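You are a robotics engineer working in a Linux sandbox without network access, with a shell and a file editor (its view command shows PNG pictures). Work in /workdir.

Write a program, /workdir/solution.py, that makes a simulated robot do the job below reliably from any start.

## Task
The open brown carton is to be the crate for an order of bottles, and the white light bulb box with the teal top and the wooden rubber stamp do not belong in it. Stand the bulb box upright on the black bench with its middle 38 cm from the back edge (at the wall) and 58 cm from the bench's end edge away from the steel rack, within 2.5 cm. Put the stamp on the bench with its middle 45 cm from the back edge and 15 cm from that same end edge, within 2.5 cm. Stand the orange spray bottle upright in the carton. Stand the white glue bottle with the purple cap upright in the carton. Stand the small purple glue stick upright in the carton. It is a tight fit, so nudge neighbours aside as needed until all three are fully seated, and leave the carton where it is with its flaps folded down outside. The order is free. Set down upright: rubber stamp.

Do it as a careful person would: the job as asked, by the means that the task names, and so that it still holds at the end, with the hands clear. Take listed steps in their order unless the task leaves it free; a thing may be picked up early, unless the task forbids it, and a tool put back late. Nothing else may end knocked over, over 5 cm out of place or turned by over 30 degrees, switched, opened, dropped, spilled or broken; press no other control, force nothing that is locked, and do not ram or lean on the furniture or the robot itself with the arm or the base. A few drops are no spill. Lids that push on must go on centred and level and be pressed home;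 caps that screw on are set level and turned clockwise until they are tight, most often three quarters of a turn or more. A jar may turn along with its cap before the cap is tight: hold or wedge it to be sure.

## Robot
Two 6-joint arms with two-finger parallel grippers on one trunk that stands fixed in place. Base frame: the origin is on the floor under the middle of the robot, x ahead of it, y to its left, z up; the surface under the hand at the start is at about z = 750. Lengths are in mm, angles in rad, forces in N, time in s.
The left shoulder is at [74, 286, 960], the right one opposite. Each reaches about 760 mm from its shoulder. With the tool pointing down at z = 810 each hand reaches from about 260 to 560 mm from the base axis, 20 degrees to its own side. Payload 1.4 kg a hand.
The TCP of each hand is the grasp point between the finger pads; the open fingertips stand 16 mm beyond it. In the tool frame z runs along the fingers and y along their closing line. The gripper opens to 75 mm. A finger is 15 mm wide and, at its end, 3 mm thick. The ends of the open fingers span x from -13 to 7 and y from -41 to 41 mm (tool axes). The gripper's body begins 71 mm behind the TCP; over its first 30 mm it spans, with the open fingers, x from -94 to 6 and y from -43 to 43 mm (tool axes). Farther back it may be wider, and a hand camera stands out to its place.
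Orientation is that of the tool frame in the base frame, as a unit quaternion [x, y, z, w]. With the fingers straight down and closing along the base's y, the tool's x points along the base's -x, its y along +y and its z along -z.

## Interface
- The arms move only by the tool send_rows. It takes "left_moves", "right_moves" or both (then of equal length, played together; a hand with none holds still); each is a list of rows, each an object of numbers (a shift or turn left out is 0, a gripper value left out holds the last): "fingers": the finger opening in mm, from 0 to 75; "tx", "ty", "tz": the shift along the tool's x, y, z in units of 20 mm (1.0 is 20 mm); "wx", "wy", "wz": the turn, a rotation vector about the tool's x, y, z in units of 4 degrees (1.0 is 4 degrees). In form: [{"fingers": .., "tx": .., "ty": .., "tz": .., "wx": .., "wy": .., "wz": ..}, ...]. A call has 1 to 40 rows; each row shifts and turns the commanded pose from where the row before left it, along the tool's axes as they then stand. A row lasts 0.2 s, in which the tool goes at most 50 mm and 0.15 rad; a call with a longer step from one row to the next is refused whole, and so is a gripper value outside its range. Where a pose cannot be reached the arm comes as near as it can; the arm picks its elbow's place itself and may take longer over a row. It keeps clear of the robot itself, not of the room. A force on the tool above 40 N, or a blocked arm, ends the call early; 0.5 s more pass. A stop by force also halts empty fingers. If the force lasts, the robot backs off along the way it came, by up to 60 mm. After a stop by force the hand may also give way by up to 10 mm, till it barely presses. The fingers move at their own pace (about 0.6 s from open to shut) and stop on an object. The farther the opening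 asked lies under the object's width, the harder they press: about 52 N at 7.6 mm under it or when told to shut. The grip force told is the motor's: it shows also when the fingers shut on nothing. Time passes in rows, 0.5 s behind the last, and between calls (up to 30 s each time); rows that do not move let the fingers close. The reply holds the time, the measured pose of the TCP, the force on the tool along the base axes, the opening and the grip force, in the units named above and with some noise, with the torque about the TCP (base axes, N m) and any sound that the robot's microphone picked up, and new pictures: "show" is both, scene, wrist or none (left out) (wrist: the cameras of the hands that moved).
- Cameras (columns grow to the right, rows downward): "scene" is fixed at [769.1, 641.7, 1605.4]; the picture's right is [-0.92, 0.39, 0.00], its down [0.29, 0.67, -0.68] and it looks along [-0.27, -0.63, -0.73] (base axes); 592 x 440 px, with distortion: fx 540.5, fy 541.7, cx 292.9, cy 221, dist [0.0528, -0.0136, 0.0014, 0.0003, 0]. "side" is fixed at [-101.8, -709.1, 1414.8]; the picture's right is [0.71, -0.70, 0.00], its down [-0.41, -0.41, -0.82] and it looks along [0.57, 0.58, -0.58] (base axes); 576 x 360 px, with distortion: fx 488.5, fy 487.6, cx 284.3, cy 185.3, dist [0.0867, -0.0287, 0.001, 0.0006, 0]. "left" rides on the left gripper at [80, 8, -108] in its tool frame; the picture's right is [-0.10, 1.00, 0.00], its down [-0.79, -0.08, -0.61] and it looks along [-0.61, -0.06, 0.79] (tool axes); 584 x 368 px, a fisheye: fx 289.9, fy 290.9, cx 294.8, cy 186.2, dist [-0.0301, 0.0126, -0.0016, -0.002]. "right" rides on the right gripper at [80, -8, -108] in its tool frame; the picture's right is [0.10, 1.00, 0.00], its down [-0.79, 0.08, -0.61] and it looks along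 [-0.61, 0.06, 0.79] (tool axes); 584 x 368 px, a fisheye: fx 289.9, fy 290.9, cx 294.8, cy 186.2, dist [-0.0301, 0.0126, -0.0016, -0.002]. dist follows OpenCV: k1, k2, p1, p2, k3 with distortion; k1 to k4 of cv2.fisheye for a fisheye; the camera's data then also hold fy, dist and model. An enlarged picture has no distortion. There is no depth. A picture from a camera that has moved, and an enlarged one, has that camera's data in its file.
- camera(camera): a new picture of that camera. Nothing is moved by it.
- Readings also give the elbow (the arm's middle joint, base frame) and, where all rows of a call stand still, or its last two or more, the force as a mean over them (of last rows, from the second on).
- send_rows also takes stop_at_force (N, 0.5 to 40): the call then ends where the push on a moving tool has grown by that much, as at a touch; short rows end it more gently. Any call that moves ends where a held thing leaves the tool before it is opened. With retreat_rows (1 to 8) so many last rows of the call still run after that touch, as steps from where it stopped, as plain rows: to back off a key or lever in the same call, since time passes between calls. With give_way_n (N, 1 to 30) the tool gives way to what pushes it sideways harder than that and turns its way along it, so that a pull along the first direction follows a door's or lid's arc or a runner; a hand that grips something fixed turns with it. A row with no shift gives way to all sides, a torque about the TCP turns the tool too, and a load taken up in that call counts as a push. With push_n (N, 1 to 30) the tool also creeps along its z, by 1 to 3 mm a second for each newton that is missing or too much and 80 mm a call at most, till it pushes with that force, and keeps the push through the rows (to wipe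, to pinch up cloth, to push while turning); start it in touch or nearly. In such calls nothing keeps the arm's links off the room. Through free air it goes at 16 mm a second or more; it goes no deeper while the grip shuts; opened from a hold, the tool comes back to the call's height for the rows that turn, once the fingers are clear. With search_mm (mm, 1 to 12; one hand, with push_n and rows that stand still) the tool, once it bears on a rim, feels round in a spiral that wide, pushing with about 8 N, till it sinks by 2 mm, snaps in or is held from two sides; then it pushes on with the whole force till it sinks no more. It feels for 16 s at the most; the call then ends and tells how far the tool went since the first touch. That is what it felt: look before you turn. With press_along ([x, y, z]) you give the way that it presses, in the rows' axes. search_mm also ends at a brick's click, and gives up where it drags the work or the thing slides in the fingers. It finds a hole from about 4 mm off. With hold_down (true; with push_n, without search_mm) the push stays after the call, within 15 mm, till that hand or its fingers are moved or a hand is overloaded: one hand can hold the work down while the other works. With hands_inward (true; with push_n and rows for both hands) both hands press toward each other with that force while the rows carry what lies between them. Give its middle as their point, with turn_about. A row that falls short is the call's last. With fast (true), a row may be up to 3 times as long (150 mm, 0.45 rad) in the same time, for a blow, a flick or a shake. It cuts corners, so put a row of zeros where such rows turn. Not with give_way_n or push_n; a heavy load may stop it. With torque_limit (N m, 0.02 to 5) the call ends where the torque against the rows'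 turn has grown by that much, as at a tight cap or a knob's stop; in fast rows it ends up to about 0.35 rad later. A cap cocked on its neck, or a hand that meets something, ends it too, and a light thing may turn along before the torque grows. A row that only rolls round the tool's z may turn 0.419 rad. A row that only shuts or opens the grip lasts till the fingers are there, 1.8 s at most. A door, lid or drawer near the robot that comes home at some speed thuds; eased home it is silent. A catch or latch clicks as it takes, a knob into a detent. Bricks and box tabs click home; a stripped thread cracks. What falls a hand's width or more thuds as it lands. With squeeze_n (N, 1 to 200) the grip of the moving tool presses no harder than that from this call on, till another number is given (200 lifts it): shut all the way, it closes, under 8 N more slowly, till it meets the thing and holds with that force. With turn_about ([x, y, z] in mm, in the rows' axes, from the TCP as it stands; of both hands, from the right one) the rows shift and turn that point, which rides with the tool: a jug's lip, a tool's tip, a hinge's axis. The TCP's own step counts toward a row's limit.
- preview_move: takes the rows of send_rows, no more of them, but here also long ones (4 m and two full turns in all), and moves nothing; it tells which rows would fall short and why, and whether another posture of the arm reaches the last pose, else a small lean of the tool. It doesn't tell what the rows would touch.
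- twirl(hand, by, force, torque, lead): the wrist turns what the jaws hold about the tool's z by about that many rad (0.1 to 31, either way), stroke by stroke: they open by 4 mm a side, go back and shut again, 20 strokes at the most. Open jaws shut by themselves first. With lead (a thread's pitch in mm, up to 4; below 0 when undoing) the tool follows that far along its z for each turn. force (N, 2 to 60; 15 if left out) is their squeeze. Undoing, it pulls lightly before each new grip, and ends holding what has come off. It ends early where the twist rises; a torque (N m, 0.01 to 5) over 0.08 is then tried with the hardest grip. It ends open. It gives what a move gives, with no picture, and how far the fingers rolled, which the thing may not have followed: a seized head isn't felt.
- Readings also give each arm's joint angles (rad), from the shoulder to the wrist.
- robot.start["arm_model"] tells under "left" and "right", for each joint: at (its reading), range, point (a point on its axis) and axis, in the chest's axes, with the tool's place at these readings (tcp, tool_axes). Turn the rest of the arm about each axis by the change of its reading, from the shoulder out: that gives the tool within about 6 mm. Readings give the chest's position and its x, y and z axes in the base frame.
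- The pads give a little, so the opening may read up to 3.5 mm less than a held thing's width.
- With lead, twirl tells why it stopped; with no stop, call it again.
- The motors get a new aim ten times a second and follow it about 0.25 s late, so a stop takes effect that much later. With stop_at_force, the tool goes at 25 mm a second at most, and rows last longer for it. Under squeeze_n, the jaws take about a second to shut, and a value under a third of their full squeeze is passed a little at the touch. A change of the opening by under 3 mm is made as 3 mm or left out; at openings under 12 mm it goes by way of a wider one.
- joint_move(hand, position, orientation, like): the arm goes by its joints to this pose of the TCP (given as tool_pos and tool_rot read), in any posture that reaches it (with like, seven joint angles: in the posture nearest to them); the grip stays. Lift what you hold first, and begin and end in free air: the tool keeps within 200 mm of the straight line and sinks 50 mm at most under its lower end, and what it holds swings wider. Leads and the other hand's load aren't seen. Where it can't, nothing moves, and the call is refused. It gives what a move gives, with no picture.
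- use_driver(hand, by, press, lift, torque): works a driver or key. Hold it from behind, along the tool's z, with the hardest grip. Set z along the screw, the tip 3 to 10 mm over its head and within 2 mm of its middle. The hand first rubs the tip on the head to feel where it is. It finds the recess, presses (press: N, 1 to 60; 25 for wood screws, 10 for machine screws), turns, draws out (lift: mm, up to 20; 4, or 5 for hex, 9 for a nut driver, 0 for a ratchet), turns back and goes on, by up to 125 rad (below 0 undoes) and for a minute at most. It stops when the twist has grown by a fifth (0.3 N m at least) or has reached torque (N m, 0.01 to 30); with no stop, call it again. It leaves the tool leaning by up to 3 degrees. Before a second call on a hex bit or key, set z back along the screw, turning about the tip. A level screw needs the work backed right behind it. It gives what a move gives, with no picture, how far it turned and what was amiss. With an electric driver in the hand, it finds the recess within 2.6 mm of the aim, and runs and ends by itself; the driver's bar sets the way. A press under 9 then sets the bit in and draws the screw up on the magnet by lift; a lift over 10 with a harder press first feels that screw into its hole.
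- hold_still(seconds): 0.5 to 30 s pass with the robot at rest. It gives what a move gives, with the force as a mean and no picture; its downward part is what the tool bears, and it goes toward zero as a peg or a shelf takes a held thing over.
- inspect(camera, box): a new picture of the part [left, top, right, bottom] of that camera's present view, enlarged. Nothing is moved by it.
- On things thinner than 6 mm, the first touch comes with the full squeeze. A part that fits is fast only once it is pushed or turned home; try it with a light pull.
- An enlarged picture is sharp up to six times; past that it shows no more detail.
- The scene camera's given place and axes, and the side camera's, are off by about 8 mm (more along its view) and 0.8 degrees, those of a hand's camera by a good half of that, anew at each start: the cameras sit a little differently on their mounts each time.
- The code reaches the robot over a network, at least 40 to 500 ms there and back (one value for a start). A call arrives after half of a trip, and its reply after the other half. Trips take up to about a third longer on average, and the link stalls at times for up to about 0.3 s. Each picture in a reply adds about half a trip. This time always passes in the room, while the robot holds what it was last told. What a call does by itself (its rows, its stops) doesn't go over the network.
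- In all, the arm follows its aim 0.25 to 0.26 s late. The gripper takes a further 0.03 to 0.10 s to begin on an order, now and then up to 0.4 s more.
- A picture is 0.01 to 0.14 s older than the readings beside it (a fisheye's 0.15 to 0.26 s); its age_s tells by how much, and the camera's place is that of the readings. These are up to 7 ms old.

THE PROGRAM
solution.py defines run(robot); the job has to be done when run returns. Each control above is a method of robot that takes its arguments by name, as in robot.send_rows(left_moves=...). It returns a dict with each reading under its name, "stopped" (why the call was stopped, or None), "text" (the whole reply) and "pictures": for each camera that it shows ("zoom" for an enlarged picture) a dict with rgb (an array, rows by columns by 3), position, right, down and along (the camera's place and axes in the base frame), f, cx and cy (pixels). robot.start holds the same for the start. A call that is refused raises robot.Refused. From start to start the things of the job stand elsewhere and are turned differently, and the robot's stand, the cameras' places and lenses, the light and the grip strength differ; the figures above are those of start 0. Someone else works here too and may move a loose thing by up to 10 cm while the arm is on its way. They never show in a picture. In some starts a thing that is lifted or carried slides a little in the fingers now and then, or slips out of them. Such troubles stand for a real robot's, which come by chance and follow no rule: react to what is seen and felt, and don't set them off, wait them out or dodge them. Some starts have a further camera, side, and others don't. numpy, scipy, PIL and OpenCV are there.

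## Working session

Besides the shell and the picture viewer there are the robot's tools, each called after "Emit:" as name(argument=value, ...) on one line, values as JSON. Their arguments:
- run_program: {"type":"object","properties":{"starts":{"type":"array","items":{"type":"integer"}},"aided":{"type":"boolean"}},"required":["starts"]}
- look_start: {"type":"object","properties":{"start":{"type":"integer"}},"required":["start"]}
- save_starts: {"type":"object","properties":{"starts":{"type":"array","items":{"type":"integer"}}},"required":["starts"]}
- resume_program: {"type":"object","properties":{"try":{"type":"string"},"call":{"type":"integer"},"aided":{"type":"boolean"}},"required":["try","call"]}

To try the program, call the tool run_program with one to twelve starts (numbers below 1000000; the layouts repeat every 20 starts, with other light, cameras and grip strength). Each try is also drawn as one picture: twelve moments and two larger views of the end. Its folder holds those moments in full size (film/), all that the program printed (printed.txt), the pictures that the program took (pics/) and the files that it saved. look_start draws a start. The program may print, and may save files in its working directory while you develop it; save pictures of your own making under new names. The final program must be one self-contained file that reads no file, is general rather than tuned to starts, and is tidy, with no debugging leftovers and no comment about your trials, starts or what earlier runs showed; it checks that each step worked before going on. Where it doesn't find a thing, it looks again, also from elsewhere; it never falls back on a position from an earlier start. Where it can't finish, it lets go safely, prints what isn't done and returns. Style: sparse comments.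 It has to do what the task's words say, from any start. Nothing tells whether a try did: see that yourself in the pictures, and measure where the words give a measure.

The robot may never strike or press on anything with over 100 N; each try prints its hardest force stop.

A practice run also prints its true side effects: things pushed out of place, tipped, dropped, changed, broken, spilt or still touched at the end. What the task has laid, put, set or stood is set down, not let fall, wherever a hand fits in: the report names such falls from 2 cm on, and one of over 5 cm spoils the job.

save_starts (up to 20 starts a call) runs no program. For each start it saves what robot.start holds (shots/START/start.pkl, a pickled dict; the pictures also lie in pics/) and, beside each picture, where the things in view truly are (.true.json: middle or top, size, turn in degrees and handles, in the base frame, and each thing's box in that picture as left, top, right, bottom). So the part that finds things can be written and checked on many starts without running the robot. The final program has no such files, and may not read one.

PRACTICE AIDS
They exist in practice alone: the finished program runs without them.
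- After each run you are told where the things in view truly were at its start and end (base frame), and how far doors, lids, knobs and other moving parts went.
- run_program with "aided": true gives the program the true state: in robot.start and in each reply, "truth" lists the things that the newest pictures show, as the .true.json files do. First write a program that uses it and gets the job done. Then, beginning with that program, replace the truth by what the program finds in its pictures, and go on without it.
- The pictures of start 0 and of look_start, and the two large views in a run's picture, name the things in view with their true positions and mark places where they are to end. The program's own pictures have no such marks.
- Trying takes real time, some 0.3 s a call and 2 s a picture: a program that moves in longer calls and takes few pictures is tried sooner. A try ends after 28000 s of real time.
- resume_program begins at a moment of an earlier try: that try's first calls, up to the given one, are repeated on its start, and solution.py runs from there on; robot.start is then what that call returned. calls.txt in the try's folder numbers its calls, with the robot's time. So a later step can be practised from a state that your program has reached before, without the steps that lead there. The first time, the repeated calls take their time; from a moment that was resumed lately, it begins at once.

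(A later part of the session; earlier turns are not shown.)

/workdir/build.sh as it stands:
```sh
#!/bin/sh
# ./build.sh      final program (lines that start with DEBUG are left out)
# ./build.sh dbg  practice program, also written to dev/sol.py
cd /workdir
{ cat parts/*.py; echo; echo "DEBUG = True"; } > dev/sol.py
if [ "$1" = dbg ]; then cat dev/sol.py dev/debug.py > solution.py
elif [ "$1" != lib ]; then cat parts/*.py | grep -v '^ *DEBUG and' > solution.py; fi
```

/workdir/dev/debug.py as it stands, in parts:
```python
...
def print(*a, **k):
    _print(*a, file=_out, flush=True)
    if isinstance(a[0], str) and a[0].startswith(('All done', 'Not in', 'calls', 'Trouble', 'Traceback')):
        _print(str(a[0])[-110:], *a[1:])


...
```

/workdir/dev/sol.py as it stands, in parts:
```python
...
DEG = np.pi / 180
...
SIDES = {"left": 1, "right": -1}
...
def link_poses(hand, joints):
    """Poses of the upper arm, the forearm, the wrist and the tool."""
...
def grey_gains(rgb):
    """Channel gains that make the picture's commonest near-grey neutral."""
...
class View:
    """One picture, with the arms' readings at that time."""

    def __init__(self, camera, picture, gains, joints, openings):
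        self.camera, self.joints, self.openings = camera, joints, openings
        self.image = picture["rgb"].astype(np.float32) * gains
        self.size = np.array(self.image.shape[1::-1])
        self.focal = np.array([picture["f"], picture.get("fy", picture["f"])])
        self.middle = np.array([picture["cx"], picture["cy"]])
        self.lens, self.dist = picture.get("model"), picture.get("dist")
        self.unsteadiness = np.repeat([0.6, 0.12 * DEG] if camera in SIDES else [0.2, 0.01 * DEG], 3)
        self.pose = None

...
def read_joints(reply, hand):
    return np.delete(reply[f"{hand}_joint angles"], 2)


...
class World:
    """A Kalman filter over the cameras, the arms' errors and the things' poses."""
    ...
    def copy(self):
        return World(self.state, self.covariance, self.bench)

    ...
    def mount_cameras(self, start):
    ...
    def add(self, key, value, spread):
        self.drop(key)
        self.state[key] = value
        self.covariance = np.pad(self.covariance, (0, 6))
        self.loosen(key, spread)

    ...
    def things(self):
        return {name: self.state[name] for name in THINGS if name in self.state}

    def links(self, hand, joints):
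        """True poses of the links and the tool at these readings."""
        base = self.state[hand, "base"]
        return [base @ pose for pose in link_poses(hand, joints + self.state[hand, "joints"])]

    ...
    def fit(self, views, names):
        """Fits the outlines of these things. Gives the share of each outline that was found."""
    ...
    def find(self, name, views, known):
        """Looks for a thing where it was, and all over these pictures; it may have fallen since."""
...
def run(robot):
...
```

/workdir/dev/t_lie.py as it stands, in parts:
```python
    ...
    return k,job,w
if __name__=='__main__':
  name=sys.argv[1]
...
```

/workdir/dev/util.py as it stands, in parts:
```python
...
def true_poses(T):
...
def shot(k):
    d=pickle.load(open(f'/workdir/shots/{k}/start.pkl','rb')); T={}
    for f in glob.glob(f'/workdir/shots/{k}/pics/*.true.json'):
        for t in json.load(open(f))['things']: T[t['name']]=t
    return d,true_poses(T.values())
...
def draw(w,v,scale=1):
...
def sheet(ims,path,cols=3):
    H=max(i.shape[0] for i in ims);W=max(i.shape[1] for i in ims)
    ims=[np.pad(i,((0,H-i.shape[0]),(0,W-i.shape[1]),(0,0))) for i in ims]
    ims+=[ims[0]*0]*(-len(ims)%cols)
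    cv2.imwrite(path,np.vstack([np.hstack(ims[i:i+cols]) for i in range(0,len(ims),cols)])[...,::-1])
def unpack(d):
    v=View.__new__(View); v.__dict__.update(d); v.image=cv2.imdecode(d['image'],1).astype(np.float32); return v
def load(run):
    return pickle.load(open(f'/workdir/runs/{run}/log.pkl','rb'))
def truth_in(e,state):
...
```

```bash
cd /workdir && ls runs | tr '\n' ' '; echo; ls runs/018_start20461 | head -30; ls runs/018_start20461/pics | head -20; ls shots | tr '\n' ' '; echo; head -60 runs/018_start20461/log.txt | cut -c1-220; df -h . | tail -1
```

```text
002_start1 003_start1 003_start4 003_start9 004_start13 004_start19 005_start19 006_start19 007_start0 008_start0 009_start22 009_start27 009_start29 009_start33 010_start27 010_start33 010_start42 010_start43 010_start45 010_start46 010_start48 010_start58 011_start44 011_start49 011_start50 011_start51 011_start52 011_start54 011_start55 011_start56 011_start57 011_start58 011_start59 011_start66 012_start60 012_start61 012_start62 012_start63 012_start65 012_start67 012_start69 012_start72 012_start76 012_start79 013_start79 014_start79 015_start101 015_start104 015_start110 015_start117 015_start84 015_start86 015_start87 015_start89 015_start92 015_start93 015_start98 015_start99 016_start1004 016_start1026 016_start1049 016_start1078 016_start1099 016_start1107 016_start1133 016_start1142 016_start1172 016_start1180 016_start1215 016_start1228 017_start102714 017_start20461 017_start250976 017_start31783 017_start388137 017_start45005 017_start471229 017_start58210 017_start615466 017_start73331 017_start777018 017_start934573 018_start20461 018_start934573 
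calls.txt
film
film.png
log.pkl
log.txt
look001.jpg
look002.jpg
look003.jpg
look004.jpg
look005.jpg
look006.jpg
look007.jpg
look008.jpg
look009.jpg
look010.jpg
look011.jpg
look012.jpg
look013.jpg
look014.jpg
look015.jpg
look016.jpg
look017.jpg
look018.jpg
look019.jpg
look020.jpg
look021.jpg
look022.jpg
look023.jpg
look024.jpg
look025.jpg
000_left.json
000_left.png
000_right.json
000_right.png
000_scene.json
000_scene.png
000_side.json
000_side.png
008_scene.json
008_scene.png
009_side.json
009_side.png
013_left.json
013_left.png
016_left.json
016_left.png
019_left.json
019_left.png
022_left.json
022_left.png
0 1 10 11 12 13 14 15 16 17 18 19 2 20461 3 4 5 6 7 8 9 
   NOTE cameras ['scene', 'right', 'left', 'side'] ['scene', 'right', 'left', 'side']
   guess carton [450.  75. 750.] 45 0 share 0.87 score 0.58
   guess carton [453. 114. 750.] 158 0 share 0.36 score 0.2
   guess carton [467. 113. 750.] 112 0 share 0.36 score 0.19
   guess carton [451. 106. 750.] 0 0 share 0.36 score 0.18
   guess carton [489. 118. 750.] 68 0 share 0.85 score 0.57
   guess carton [398.  46. 750.] 135 0 share 0.36 score 0.11
   guess carton [379. 118. 750.] 45 0 share 0.37 score 0.08
   guess carton [403.  45. 750.] 23 0 share 0.89 score 0.58
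   guess spray [322. 261. 750.] -45 0 share 0.68 score 0.38
   guess spray [323. 257. 750.] 180 0 share 0.92 score 0.51
   guess spray [322. 259. 750.] 0 0 share 0.68 score 0.38
   guess spray [318. 261. 750.] 135 0 share 0.92 score 0.51
   guess spray [333. 254. 750.] -135 0 share 0.89 score 0.48
   guess spray [327. 256. 750.] 45 0 share 0.67 score 0.37
   guess spray [834. 265. 750.] -22 0 share 0.22 score 0.05
   guess spray [319. 232. 750.] 45 0 share 0.4 score 0.19
   guess glue [ 392. -198.  750.] 45 0 share 0.9 score 0.5
   guess glue [512.  17. 750.] 90 0 share 0.3 score 0.11
   guess glue [ 392. -198.  750.] 158 0 share 0.47 score 0.24
   guess glue [ 392. -198.  750.] 0 0 share 0.9 score 0.51
   guess glue [ 392. -198.  750.] 112 0 share 0.86 score 0.38
   guess glue [512.  17. 750.] 135 0 share 0.25 score 0.09
   guess glue [509. -18. 750.] 112 0 share 0.33 score 0.14
   guess glue [509. -18. 750.] 158 0 share 0.31 score 0.11
   guess stick [ 491. -101.  750.] 0 0 share 0.93 score 0.75
   guess stick [ 346. -322.  750.] 0 0 share 0 score 0.0
   guess box [413.  41. 753.] 0 0 share 0.74 score 0.3
   guess box [412.  35. 753.] 68 0 share 0.72 score 0.3
   guess stamp [466.  91. 753.] 45 0 share 0 score 0.0
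   guess stamp [466.  91. 753.] 90 0 share 0 score 0.0
   guess stamp [466.  91. 753.] 135 0 share 0 score 0.0
   guess stamp [466.  91. 753.] -180 0 share 0 score 0.0
   guess stamp [437.  27. 753.] 45 0 share 0.73 score 0.32
   guess stamp [437.  27. 753.] 90 0 share 0 score 0.0
   guess stamp [437.  27. 753.] 135 0 share 0 score 0.0
   guess stamp [437.  27. 753.] -180 0 share 0 score 0.0
   look ['left'] {'carton': 0.35, 'box': 0.85, 'spray': 0.19}
   look ['left'] {'carton': 0.12, 'box': 0.21, 'stick': 0.1, 'glue': 0.53}
   look ['left'] {'carton': 0.12, 'box': 0.07, 'stick': 0.08, 'glue': 0.14, 'spray': 0.22}
   look ['left'] {'carton': 0.19, 'box': 0.07, 'stick': 0.14, 'glue': 0.26, 'spray': 0.15}
   look ['left'] {'carton': 0.44, 'spray': 0.28}
   look ['right'] {'carton': 0.85, 'box': 0.93, 'stick': 0.93, 'glue': 0.7, 'spray': 0.89}
   look ['right'] {'carton': 0.72, 'box': 0.78, 'spray': 0.72}
   look ['right'] {'carton': 0.83, 'box': 0.93, 'spray': 0.8}
   look ['right'] {'carton': 0.75, 'box': 0.87, 'stick': 0.93, 'glue': 0.93, 'spray': 0.68}
   look ['right'] {'carton': 0.91, 'box': 0.85, 'stick': 0.93, 'spray': 0.91}
   bench 572.0 408.0 0.0 scores 21.6 21.5
   look ['scene', 'side', 'left', 'right'] {'carton': 0.69, 'box': 0.47, 'stick': 0.77, 'glue': 0.82, 'spray': 0.66}
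   guess box [410.  36. 754.] 1 0 share 0.48 score 0.14
   guess box [410.  36. 754.] 1 0 share 0.43 score 0.08
   guess box [409.  33. 753.] 0 0 share 0.48 score 0.14
   guess box [388. -66. 780.] 180 90 share 0.1 score 0.01
   guess box [409.  33. 753.] 68 0 share 0.45 score 0.13
   guess box [339. -83. 780.] 112 90 share 0.06 score -0.0
   guess box [434. -97. 750.] 68 0 share 0.2 score 0.02
   guess box [428. -99. 750.] 0 0 share 0.16 score 0.02
   guess box [398. -50. 780.] 68 90 share 0.32 score 0.06
   guess box [ 484. -206.  780.] -45 90 share 0.17 score 0.01
   #1 call 36 t=132 carton@[430.  50.] 45.0 off [ 7.7 14.2] | box [ 0.3 -0.4  0.7] y1 l0.1/0 | stick [1.2 1.2 0.2] y0 l0.1/0 | glue [ 1.6  0.4 -0.1] y-0 l0.1/0 | spray [-0.8 -0.3 -0.1] y0 l0.2/0
/dev/vda        252G   11G   71G  13% /
```

```bash
cd /workdir && cat parts/1_geometry.py; cat dev/edit.py
```

```text
"""Takes a bulb box and a stamp out of a carton and packs three bottles into it.

Outlines of simple solid models are fitted to the pictures. The same fit calibrates the
cameras and the arms, so that grips and paths can be planned against the models.
Lengths are in mm and angles in rad; poses are 4 x 4 matrices, or stacks of them.
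"""
import itertools
from dataclasses import dataclass, replace
from functools import lru_cache

import cv2
import numpy as np
from scipy.sparse.csgraph import dijkstra
from scipy.spatial import ConvexHull
from scipy.spatial.transform import Rotation
from scipy.special import expit

DEG = np.pi / 180
X, Y, Z = range(3)
BENCH_Z = 750.0


class Trouble(Exception):
    """A step did not work; the job goes on from a new look at the bench."""


# ---------------------------------------------------------------- poses

def shift(x=0.0, y=0.0, z=0.0):
    offset = np.stack(np.broadcast_arrays(x, y, z), -1)
    pose = np.tile(np.eye(4), offset.shape[:-1] + (1, 1))
    pose[..., :3, 3] = offset
    return pose


def turn(axis, angle):
    i, j = (axis + 1) % 3, (axis + 2) % 3
    pose = np.tile(np.eye(4), np.shape(angle) + (1, 1))
    pose[..., i, i] = pose[..., j, j] = np.cos(angle)
    pose[..., j, i] = np.sin(angle)
    pose[..., i, j] = -np.sin(angle)
    return pose


def inverse(pose):
    return np.linalg.inv(pose)


def apply(pose, points):
    return points @ np.swapaxes(pose[..., :3, :3], -1, -2) + pose[..., None, :3, 3]


def nudge(pose, step):
    """Shifts a pose and turns it about its own origin, both in the outer axes."""
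    step = np.asarray(step, float)
    spin = Rotation.from_rotvec(step[..., 3:].reshape(-1, 3)).as_matrix()
    spun = spin.reshape(step.shape[:-1] + (3, 3)) @ pose[..., :3, :3]
    moved = np.tile(np.eye(4), spun.shape[:-2] + (1, 1))
    moved[..., :3, :3] = spun
    moved[..., :3, 3] = pose[..., :3, 3] + step[..., :3]
    return moved


def between(start, end):
    """The step for which nudge(start, step) is end."""
    spin = end[..., :3, :3] @ np.swapaxes(start[..., :3, :3], -1, -2)
    vector = Rotation.from_matrix(spin.reshape(-1, 3, 3)).as_rotvec()
    return np.concatenate([end[..., :3, 3] - start[..., :3, 3], vector.reshape(spin.shape[:-1])], -1)


def norm(vectors):
    return np.linalg.norm(vectors, axis=-1)


def unit(vectors):
    return vectors / norm(vectors)[..., None]


def lean(pose):
    return np.arccos(np.clip(pose[..., Z, Z], -1, 1))


def heading(pose):
    return np.arctan2(pose[..., Y, X], pose[..., X, X])


def combinations(*values):
    return [grid.ravel() for grid in np.meshgrid(*values, indexing="ij")]


def pointing(azimuth, tilt):
    """The tool with its fingers tilted from straight down toward an azimuth."""
    return turn(Z, azimuth) @ turn(Y, np.pi - np.asarray(tilt))


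# ---------------------------------------------------------------- arm kinematics

SIDES = {"left": 1, "right": -1}
JOINT_LOW = np.array([-1.5, -1.535, 0.4, -1.535, 0.035, -2.059])
JOINT_HIGH = np.array([1.9, 2.059, 2.9, 1.535, 3.106, 2.059])
STIFFNESS = np.array([80e3, 80e3, 80e3, 10e3, 10e3, 10e3])
UPPER_ARM, FOREARM, WRIST_DROP, LEAST_BEND = 264.0, (245.0, 60.0), 74.0, 0.2
WRIST_TO_TCP = np.array([44.0, 0.0, 166.3])


def arm_base(hand):
    return np.array([60.0, 300.0 * SIDES[hand], 960.0])


def link_poses(hand, joints):
    """Poses of the upper arm, the forearm, the wrist and the tool."""
    side = SIDES[hand]
    swing, shoulder, elbow, pitch, yaw, roll = np.moveaxis(joints, -1, 0)
    upper = shift(*arm_base(hand)) @ turn(Z, -side * swing) @ shift(20) @ turn(Y, shoulder)
    fore = upper @ shift(z=UPPER_ARM) @ turn(Y, elbow - np.pi / 2)
    wrist = fore @ shift(FOREARM[0], 0, FOREARM[1]) @ turn(Y, pitch - np.pi / 2)
    tool = (wrist @ shift(z=-WRIST_DROP) @ turn(X, side * (yaw - np.pi / 2)) @ turn(Z, side * roll)
            @ turn(Y, np.pi) @ shift(*WRIST_TO_TCP))
    return upper, fore, wrist, tool


def joints_for(hand, tool):
    """Joint angles with the elbow up; they stop short of a pose just out of reach, and are NaN beyond."""
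    side = SIDES[hand]
    centre = tool[..., :3, 3] - tool[..., :3, :3] @ WRIST_TO_TCP - arm_base(hand)
    azimuth = np.arctan2(centre[..., Y], centre[..., X])
    local = turn(Z, -azimuth) @ tool @ turn(Y, np.pi)
    pitch = np.arctan2(local[..., X, Z], local[..., Z, Z])
    yaw = np.arcsin(np.clip(-local[..., Y, Z], -1, 1))
    roll = np.arctan2(local[..., Y, X], local[..., Y, Y])
    out = norm(centre[..., :2]) - 20 + WRIST_DROP * np.sin(pitch)
    up = centre[..., Z] + WRIST_DROP * np.cos(pitch)
    fore = np.hypot(*FOREARM)
    cosine = (out ** 2 + up ** 2 - UPPER_ARM ** 2 - fore ** 2) / (2 * UPPER_ARM * fore)
    bend = np.maximum(np.arccos(np.where(cosine < 1.045, np.clip(cosine, -1, 1), np.nan)), LEAST_BEND)
    shoulder = np.arctan2(out, up) - np.arctan2(fore * np.sin(bend), UPPER_ARM + fore * np.cos(bend))
    elbow = bend + np.arctan2(FOREARM[1], FOREARM[0])
    return np.stack([-side * azimuth, shoulder, elbow, pitch - shoulder - elbow + np.pi,
                     np.pi / 2 + side * yaw, side * roll], -1)


def joint_room(joints):
    return np.nan_to_num(np.minimum(joints - JOINT_LOW, JOINT_HIGH - joints).min(-1), nan=-1.0)


def sub(path, old, new, count=1):
    s=open('/workdir/parts/'+path).read()
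    assert s.count(old)>=1, (path, old)
    assert count!=1 or s.count(old)==1, ('many', path, old)
    open('/workdir/parts/'+path,'w').write(s.replace(old,new))
```

```bash
cd /workdir && export OMP_NUM_THREADS=1 OPENBLAS_NUM_THREADS=1 && ./build.sh lib && cat runs/018_start20461/pics/000_left.json; cat runs/018_start20461/pics/008_scene.json; head -20 runs/018_start20461/calls.txt | cut -c1-200; cd dev; python - <<'E'
from util import *
for k in (0,1,2,3,4,5,20461):
    d,T=shot(k); w=World(); w.mount_cameras(d)
    print(k, w.state['left'][:3,3], w.state['left'][:3,2], w.state['right'][:3,3], w.state['scene'][:3,3])
E
```

```text
{"position": [212.0, 170.9, 1121.8], "right": [0.1, 0.995, 0.0011], "down": [0.7794, -0.079, 0.6216], "along": [0.6185, -0.0614, -0.7834], "f": 289.9, "cx": 294.8, "cy": 186.2, "fy": 290.9, "dist": [-0.0301, 0.0126, -0.0016, -0.002], "model": "fisheye", "age_s": 0.179}{"position": [746.1, 1069.7, 1806.6], "right": [-0.9811, 0.1936, 0.0], "down": [0.1358, 0.6882, -0.7127], "along": [-0.138, -0.6992, -0.7015], "f": 587.4, "cx": 292.9, "cy": 221.0, "fy": 588.6, "dist": [0.0528, -0.0136, 0.0014, 0.0003, 0], "model": "radial", "age_s": 0.106}1 3.7 s send_rows
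2 7.7 s send_rows
3 14.5 s send_rows
4 19.8 s send_rows
5 20.3 s camera
6 20.9 s camera
7 35.5 s send_rows
8 37.9 s send_rows
9 38.3 s camera
10 45.1 s send_rows
11 45.5 s camera
12 52.9 s send_rows
13 53.3 s camera
14 59.8 s send_rows
15 60.2 s camera
16 67.8 s send_rows
17 68.2 s camera
18 77.2 s send_rows
19 79.2 s send_rows
20 88.3 s send_rows
0 [  79.71    8.12 -107.45] [-0.61 -0.06  0.79] [  80.04   -8.3  -108.75] [ 769.1  641.7 1605.4]
1 [  79.62    7.64 -106.84] [-0.61 -0.06  0.79] [  80.23   -7.69 -109.07] [ 781.5  763.7 1605.4]
2 [  79.87    7.25 -106.94] [-0.61 -0.06  0.79] [  80.32   -7.57 -108.94] [ 809.9  917.6 1997.1]
3 [  79.63    8.38 -106.99] [-0.61 -0.06  0.79] [  79.5    -8.03 -108.98] [ 595.5  591.6 1747.8]
4 [  79.87    7.78 -107.33] [-0.61 -0.06  0.79] [  79.36   -8.04 -108.68] [ 406.8  843.  1979.9]
5 [  80.35    7.26 -107.38] [-0.61 -0.06  0.79] [  79.33   -7.33 -108.34] [ 527.7  972.3 1814.2]
20461 [  79.96    8.05 -106.74] [-0.61 -0.06  0.79] [  79.47   -7.74 -108.88] [ 746.1 1069.7 1806.6]
```

```bash
cd /workdir/dev && export OMP_NUM_THREADS=1 OPENBLAS_NUM_THREADS=1 && python - <<'E'
from util import *
import os
rows=[]
for r in sorted(os.listdir('../runs')):
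    if not os.path.exists(f'../runs/{r}/log.pkl') or r<'009': continue
    try: L=load(r)
    except Exception as ex: print(r,'bad'); continue
    e=[x for x in L if x['n']==0]
    if not e: print(r,'none'); continue
    e=e[0]; s=e['state']
    T=true_poses(e['truth'].values()); off=(s['carton']-T['carton'])[:3,3]
    print(r[:16].ljust(16), len(e['views']), 'off',off[:2].round(0), *[f"{h[0]} {(s[h,'base'][:3,3]-off*[1,1,0]).round(0)} {(s[h,'joints']/DEG).round(1)}" for h in SIDES])
    for h in SIDES: rows.append(np.r_[s[h,'base'][:3,3]-off*[1,1,0], s[h,'joints']/DEG])
rows=np.array(rows); print(rows.mean(0), rows.std(0), abs(rows).max(0))
E
```

```text
009_start22      10 off [12.  7.] l [ 2.  1. -1.] [ 0.1  0.2 -0.2  0.1  0.5 -0. ] r [ 8. -2. -3.] [-0.5  0.7 -1.2  2.9 -0.7  0.9]
009_start27      10 off [-4. -2.] l [-15.   1.   1.] [ 0.4  0.1 -0.3 -3.6  1.  -3. ] r [-5. -2. -8.] [-1.1 -0.1 -0.6 -1.4 -2.8 -1.7]
009_start29      10 off [-6.  2.] l [13.  4. -6.] [-0.6  0.2 -0.3  2.8 -2.1  2.1] r [11. -1. -3.] [ 0.5  0.1 -0.1  2.7  1.6  1.2]
009_start33      10 off [ 3. -8.] l [ 9.  1. -4.] [-0.1  0.3 -0.6  2.9  1.1 -1.9] r [-1. -2. -1.] [ 0.3  0.1 -0.1 -0.6  0.1  0.9]
010_start27      10 off [-3.  0.] l [-17.   3.  -1.] [ 0.7 -0.1 -0.8 -3.3  1.2 -2.7] r [-5. -4. -7.] [-0.6 -0.  -0.5 -1.6 -2.5 -1.5]
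010_start33      10 off [ 3. -6.] l [ 9. -2. -2.] [-0.1  0.   0.   2.8  1.1 -2. ] r [-2.  1. -4.] [-0.2  0.4 -1.  -0.   0.   0.3]
010_start42      10 off [-3. -1.] l [ 3. -2. -3.] [-0.1  0.1 -0.2  0.2  0.7  0.7] r [ 8. -1. -2.] [-0.4  0.2  0.3  1.9 -0.4  1.5]
010_start43      10 off [-4.  6.] l [-11.   1.  -1.] [ 0.4  0.7 -0.8 -2.8  1.5 -0.1] r [ 7. -3. -1.] [-0.7  0.8 -0.1  1.3 -2.4  0.5]
010_start45      10 off [ 8. -8.] l [-5. -4. -1.] [-0.6  0.3  0.4 -1.   1.1  1.5] r [ 5. -3. -3.] [-0.3  0.2  0.  -0.  -1.1 -1.4]
010_start46      10 off [3. 2.] l [-13.   5.  -1.] [ 0.3  0.2 -0.6 -3.1  0.2  0.1] r [-3. -4.  3.] [-0.2  0.1  0.9 -1.8 -0.1  2.6]
010_start48      10 off [ -2. -13.] l [19.  5.  3.] [-0.1  0.2  0.6  4.9 -1.1  2.1] r [ 1.  1. -6.] [-0.1  0.1 -0.5  0.6  1.1  2.1]
010_start58      10 off [13.  9.] l [-6. -5. -1.] [-1.1  0.4 -1.1  0.4 -0.7 -1.3] r [ 8. -7.  0.] [-0.   0.1  0.1  1.4 -1.2  1.1]
011_start44      10 off [-4. -0.] l [-12.   5.  -2.] [ 0.3  0.5 -1.2 -2.8  0.3 -0.9] r [-2.  5. -3.] [ 0.1  0.  -0.  -0.8  0.5 -5.3]
011_start49      10 off [-3. -6.] l [9. 6. 2.] [-0.4  0.3  0.6  1.8 -2.   1.8] r [12.  2. -4.] [0.2 0.  0.2 2.6 1.5 1.3]
011_start50      10 off [-4. -2.] l [-6.  4.  1.] [-0.   0.2  0.1 -1.6  0.1  2.3] r [11.  0. -5.] [0.1 0.1 0.2 2.6 1.6 0.5]
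011_start51      10 off [ 15. -10.] l [-16.   0.  -3.] [-1.1  0.6 -1.  -3.2 -1.4  0.4] r [-1. -5. -4.] [-0.3  0.8 -1.2  0.1 -1.7 -1. ]
011_start52      10 off [-13.   4.] l [ 4. -2. -3.] [-0.1  0.3  0.1  0.5  0.5 -2.3] r [11. -5. -0.] [-0.1  0.4  0.2  1.6 -2.1 -2.4]
011_start54      10 off [ 4. 10.] l [-17.  -7.  -5.] [ 0.2  0.1 -0.7 -4.1  1.4 -4.2] r [ 9.  0. -5.] [ 0.8 -0.4 -0.1  3.1  1.7 -2.5]
011_start55      10 off [-4.  6.] l [ 9.  0. -5.] [-0.3  0.   0.3  1.5 -0.3 -1.6] r [11.  3. -8.] [ 0.1 -0.4  0.5  2.1  1.1 -1.7]
011_start56      10 off [31.  5.] l [-10.  -4.   3.] [-0.3  0.3  0.   0.2  2.7  0.7] r [ 2. -6. -2.] [ 0.9  0.4 -1.2  1.  -0.4 -1.7]
011_start57      10 off [  4. -10.] l [15.  3. -4.] [ 0.1  0.1  0.2  3.3  0.  -0.8] r [ 9. -0. -3.] [0.  0.2 0.2 2.3 0.4 0.2]
011_start58      10 off [ -2. -11.] l [-1.  3.  0.] [-0.1  0.6 -0.9  0.1 -0.6 -1.1] r [ 6.  0. -1.] [-0.5  0.   0.4  1.4 -1.1  1.4]
011_start59      10 off [-7.  8.] l [10. -0. -1.] [-0.  -0.1  1.   1.   0.1  2.2] r [15. -4. -5.] [ 0.1  0.4  0.1  2.2 -0.8  1.1]
011_start66      10 off [-1. -2.] l [-11.   1.  -3.] [-0.   0.  -0.1 -3.2  0.2 -0.2] r [-3. -0. -1.] [-0.4  0.3  0.1 -1.2 -0.   2.9]
012_start60 bad
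012_start61 bad
012_start62 bad
012_start63 bad
012_start65 bad
012_start67 bad
012_start69 bad
012_start72 bad
012_start76 bad
012_start79 bad
015_start101     10 off [-9. 14.] l [13. -4. -4.] [ 0.4 -0.1  0.7  2.2  2.4  3. ] r [18. -9. -3.] [-0.   0.4  0.2  4.1 -1.3  1.2]
015_start104     10 off [9. 4.] l [-16.  -2.  -3.] [-0.5  0.  -0.5 -3.3  0.2 -1.7] r [-2.  5. -1.] [-0.1 -0.   0.3 -1.1  0.3 -5.5]
015_start110     10 off [ 4. -7.] l [-5.  6.  1.] [ 0.1  0.  -0.1 -1.5  0.1  2.1] r [ 9.  0. -4.] [ 0.1  0.3 -0.1  2.6  1.6  0.6]
015_start117     10 off [2. 1.] l [15. -1. -2.] [-0.   0.1  0.5  3.   0.1 -1.1] r [11. -1. -7.] [-0.2  0.2 -0.   2.5  0.2  0.3]
015_start84      10 off [-1.  0.] l [-13.   2.  -1.] [ 0.3  0.2 -0.7 -3.   0.5 -0.9] r [-2.  5. -4.] [-0.1  0.  -0.3 -0.5  0.3 -5.7]
015_start86      10 off [ 13. -19.] l [-14.   2.  -2.] [-0.3 -0.2 -0.2 -3.1  0.1 -0.3] r [-3.  0. -3.] [-0.5  0.3  0.2 -1.4 -0.2  2. ]
015_start87      10 off [ 9. -2.] l [-18.  -1.  -1.] [ 0.7 -0.6  0.1 -3.8  1.3 -2.2] r [-4. -3. -7.] [-0.7  0.  -0.5 -1.5 -2.5 -1.9]
015_start89      10 off [-4.  3.] l [13.  6. -5.] [-0.5  0.5 -0.2  2.6 -2.1  1.9] r [12.  2. -6.] [ 0.4  0.1 -0.5  3.1  1.6  1.2]
015_start92      10 off [ 1. -1.] l [2. 1. 3.] [-0.1  0.4  0.8 -0.3  0.3 -2.1] r [ 8. -3. -0.] [-0.5  0.3  0.4  1.4 -2.2 -1.9]
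015_start93      10 off [-21.  31.] l [  5. -11.  -5.] [ 0.7 -0.3 -0.6  3.3  0.6 -2.1] r [ 1. -4. -5.] [ 0.3 -0.2 -0.1 -0.2 -0.   0.8]
015_start98      10 off [-3. -1.] l [3. 2. 2.] [-0.2  0.2  0.2 -0.3 -0.6 -1.6] r [ 6. -1. -1.] [-0.6  0.1 -0.   1.7 -1.1  1.6]
015_start99      10 off [-0. 21.] l [ 8. -3. -1.] [-0.3 -0.   0.7  1.1 -0.   2.1] r [13. -6. -2.] [-0.   0.6  0.3  1.8 -1.   1.2]
018_start20461   10 off [ 7. 15.] l [-8. 20. 17.] [ 0.1 -4.8 -2.   2.3 -5.6 -6. ] r [21. -9. -9.] [ 0.4  0.  -0.3  4.8 -1.2  1. ]
018_start934573  10 off [-3. -8.] l [10. -1. -2.] [ 0.1  0.   0.4  2.2  1.2 -2.5] r [-3.  1. -4.] [-0.1  0.3 -1.2  0.3  0.2  0.3]
[ 2.02 -0.35 -2.2  -0.08  0.1  -0.15  0.47 -0.11 -0.33] [9.82 4.4  3.46 0.41 0.63 0.57 2.24 1.37 2.07] [20.71 19.73 16.94  1.12  4.85  2.    4.87  5.56  6.04]
```

```bash
cd /workdir/dev && export OMP_NUM_THREADS=1 OPENBLAS_NUM_THREADS=1 && cat > t_cal.py <<'E'
from util import *
import json, os
from PIL import Image
def picture(run,stem):
    p=json.load(open(f'/workdir/runs/{run}/pics/{stem}.json')); p={k:(np.array(v) if isinstance(v,list) else v) for k,v in p.items()}
    p['rgb']=np.array(Image.open(f'/workdir/runs/{run}/pics/{stem}.png').convert('RGB')); return p
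def setup(run):
    """the world just before the arms are calibrated, the calibration views, and the outcome of that try"""
    f=f'/workdir/dev/cal/{run}.pkl'
    if os.path.exists(f):
        d=pickle.load(open(f,'rb'))
    else:
        L=load(run); e=[x for x in L if x['n']==0][0]; one=[x for x in L if x['n']==1][0]
        start,_=shot(int(run.split('start')[1])%20)
        stems=sorted(s[:-5] for s in os.listdir(f'/workdir/runs/{run}/pics') if s.endswith('.json') and 'true' not in s)
        cams=[v['camera'] for v in one['views'] if v['camera'] not in SIDES]
        start=dict(start,pictures={**{h:start['pictures'][h] for h in SIDES},**{c:picture(run,'000_'+c) for c in cams}})
        w=World(); w.mount_cameras(start)
        views=[]
        for c in cams:
            p=picture(run,[s for s in stems if s.endswith(c)][1])
            views.append(View(c,p,grey_gains(p['rgb']),one['views'][0]['joints'],one['views'][0]['openings']))
        known=set()
        sol.DEBUG=False
        for n in ("carton","spray","glue","stick","box","stamp"):
            if w.find(n,views,known): known.add(n)
        d=dict(state=w.state,cov=w.covariance,views=e['views'],after=e['state'],truth=e['truth'],post=one['views'],start={k:v for k,v in start.items() if 'joint' in k})
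        os.makedirs('/workdir/dev/cal',exist_ok=True); pickle.dump(d,open(f,'wb'))
    return World(d['state'],d['cov']),[unpack(v) for v in d['views']],d
RUNS=[r for r in sorted(os.listdir('/workdir/runs')) if r[:3] in ('009','010','011','015','018')]
if __name__=='__main__':
    for r in RUNS:
        t=time.time(); w,views,d=setup(r); s=d['after']; T=true_poses(d['truth'].values()); off=(s['carton']-T['carton'])[:3,3]*[1,1,0]
        a=World(s)
        print(r[:16].ljust(16),list(w.things),*[f"{h[0]} {((a.links(h,read_joints(d['start'],h))[-1]-link_poses(h,read_joints(d['start'],h))[-1])[:3,3]-off).round(0)}" for h in SIDES], round(time.time()-t))
E
python t_cal.py
```

```text
009_start22      ['carton', 'box', 'stamp', 'stick', 'glue', 'spray'] l [-1.  1.  0.] r [ 0. -5.  1.] 7
009_start27      ['carton', 'box', 'stick', 'glue', 'spray'] l [-2. -5. -0.] r [-3.  7. -3.] 4
009_start29      ['carton', 'box', 'stamp', 'stick', 'glue', 'spray'] l [ 0.  6. -2.] r [-0. -7. -1.] 3
009_start33      ['carton', 'box', 'stamp', 'stick', 'glue', 'spray'] l [ 2.  8. -1.] r [-0.  1. -1.] 4
010_start27      ['carton', 'box', 'stick', 'glue', 'spray'] l [-4. -4.  1.] r [-3.  6. -3.] 3
010_start33      ['carton', 'box', 'stamp', 'stick', 'glue', 'spray'] l [ 2.  8. -1.] r [ 1.  2. -2.] 4
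010_start42      ['carton', 'box', 'stamp', 'stick', 'glue', 'spray'] l [ 1. -0. -2.] r [-1. -5. -2.] 4
010_start43      ['carton', 'box', 'stamp', 'stick', 'glue', 'spray'] l [-2. -9. -2.] r [-2. -1. -1.] 3
010_start45      ['carton', 'box', 'stick', 'glue', 'spray'] l [-0. -3. -4.] r [ 1.  0. -2.] 3
010_start46      ['carton', 'box', 'stamp', 'stick', 'glue', 'spray'] l [-2. -6. -0.] r [-3.  2. -0.] 3
010_start48      ['carton', 'box', 'stamp', 'stick', 'glue', 'spray'] l [-0. 15.  4.] r [ 1. -0. -5.] 3
010_start58      ['carton', 'box', 'stamp', 'stick', 'glue', 'spray'] l [-2. -3.  2.] r [-1. -4.  2.] 3
011_start44      ['carton', 'box', 'stamp', 'stick', 'glue', 'spray'] l [-0. -6. -0.] r [ 0.  2. -3.] 2
011_start49      ['carton', 'box', 'stick', 'glue', 'spray'] l [-3.  8.  2.] r [ 1. -5. -3.] 3
011_start50      ['carton', 'box', 'stick', 'glue', 'spray'] l [-3. -2. -0.] r [ 1. -7. -3.] 3
011_start51      ['carton', 'box', 'stamp', 'stick', 'glue', 'spray'] l [ -1. -11.  -2.] r [-2.  2. -1.] 2
011_start52      ['carton', 'box', 'stamp', 'stick', 'glue', 'spray'] l [ 1.  2. -5.] r [ 1. -1.  0.] 3
011_start54      ['carton', 'box', 'stamp', 'stick', 'glue', 'spray'] l [ -1. -14.  -4.] r [-2. -2. -1.] 2
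011_start55      ['carton', 'box', 'stamp', 'stick', 'glue', 'spray'] l [ 2.  5. -4.] r [ 0. -3. -6.] 4
011_start56      ['carton', 'box', 'stamp', 'stick', 'glue', 'spray'] l [-4.  1.  0.] r [ 1. -1.  2.] 3
011_start57      ['carton', 'box', 'stamp', 'stick', 'glue', 'spray'] l [ 0.  5. -2.] r [-0. -5. -3.] 2
011_start58      ['carton', 'box', 'stamp', 'stick', 'glue', 'spray'] l [-1.  2.  2.] r [-2. -0.  0.] 2
011_start59      ['carton', 'box', 'stick', 'glue', 'spray'] l [ 1.  3. -3.] r [ 5. -6. -5.] 2
011_start66      ['carton', 'box', 'stick', 'glue', 'spray'] l [-0. -8. -4.] r [-1.  5. -3.] 3
015_start101     ['carton', 'box', 'stamp', 'stick', 'glue', 'spray'] l [ 2.  4. -5.] r [-2. -2.  0.] 2
015_start104     ['carton', 'box', 'stamp', 'stick', 'glue', 'spray'] l [-2. -8. -3.] r [-0.  2. -2.] 3
015_start110     ['carton', 'box', 'stick', 'glue', 'spray'] l [-2. -2.  1.] r [-0. -6. -2.] 2
015_start117     ['carton', 'box', 'stick', 'glue', 'spray'] l [-0.  5. -1.] r [ 2. -6. -5.] 2
015_start84      ['carton', 'box', 'stamp', 'stick', 'glue', 'spray'] l [-1. -6. -0.] r [ 1.  2. -3.] 2
015_start86      ['carton', 'stamp', 'stick', 'glue', 'spray'] l [-2. -7. -1.] r [ 1.  3. -5.] 2
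015_start87      ['carton', 'box', 'stamp', 'stick', 'glue', 'spray'] l [-4. -6. -1.] r [-2.  5. -4.] 2
015_start89      ['carton', 'box', 'stick', 'glue', 'spray'] l [ 1.  7. -3.] r [ 1. -5. -2.] 2
015_start92      ['carton', 'box', 'stick', 'glue', 'spray'] l [-1.  3. -2.] r [-2.  0. -1.] 2
015_start93      ['carton', 'box', 'stick', 'glue', 'spray'] l [-5. -1.  1.] r [ 0. -1. -3.] 2
015_start98      ['carton', 'stamp', 'stick', 'glue', 'spray'] l [1. 0. 1.] r [-1. -1.  1.] 1
015_start99      ['carton', 'box', 'stamp', 'stick', 'glue', 'spray'] l [ 0.  1. -2.] r [ 2. -7. -3.] 2
018_start20461   ['carton', 'box', 'stick', 'glue', 'spray'] l [-22.  15.  49.] r [ 2. -2. -3.] 3
018_start934573  ['carton', 'box', 'stamp', 'stick', 'glue', 'spray'] l [ 3. 10. -2.] r [-0.  1. -1.] 3
```

```bash
cd /workdir/dev && export OMP_NUM_THREADS=1 OPENBLAS_NUM_THREADS=1 && python - <<'E'
from t_cal import *
w,views,d=setup('018_start20461')
T=true_poses(d['truth'].values())
print({n:err(n,P,T[n]).round(1) for n,P in w.things.items()})
ims=[]
for v in views[:3]:
    v.pose=None; ims.append(draw(w,v))
w2=w.copy()
for v in views[:3]:
    t=time.time(); print(w2.fit([v],list(w.things)),time.time()-t); ims.append(draw(w2,v))
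    print(w2.state['left','base'][:3,3],w2.state['left','joints']/DEG)
sheet(ims,'t.png')
E
```

```text
{'carton': array([12.8, 22.1,  0. ,  0.3]), 'box': array([10.3, 19.1,  0.2,  1.3]), 'stick': array([13.6, 24.5, -0. ,  0. ]), 'glue': array([14.9, 25.9, -0. ,  2.2]), 'spray': array([11.8, 20.9, -0. , -0.8])}
{'carton': np.float64(0.7762337001041383), 'box': np.float64(0.8357138098368124), 'stick': np.float64(0.17901809773939914), 'spray': np.float64(0.782772449172802)} 0.1286156177520752
[ 4.46  8.66 -3.64] [-0.87 -0.05  0.57  1.8   2.88  1.1 ]
{'carton': np.float64(0.85350781066431), 'box': np.float64(0.8445294918119469), 'stick': np.float64(0.9347826086956519)} 0.09321784973144531
[ 9.63  5.41 -3.09] [-0.72 -0.63  0.68  2.36  3.16  1.63]
{'carton': np.float64(0.8604379068776808), 'box': np.float64(0.9214128590430878), 'stick': np.float64(0.934782608695652), 'glue': np.float64(0.9347826086956518), 'spray': np.float64(0.8657124023509801)} 0.05195903778076172
[10.71 10.29  0.49] [-0.43  0.07  0.59  1.85  2.85  2.01]
```

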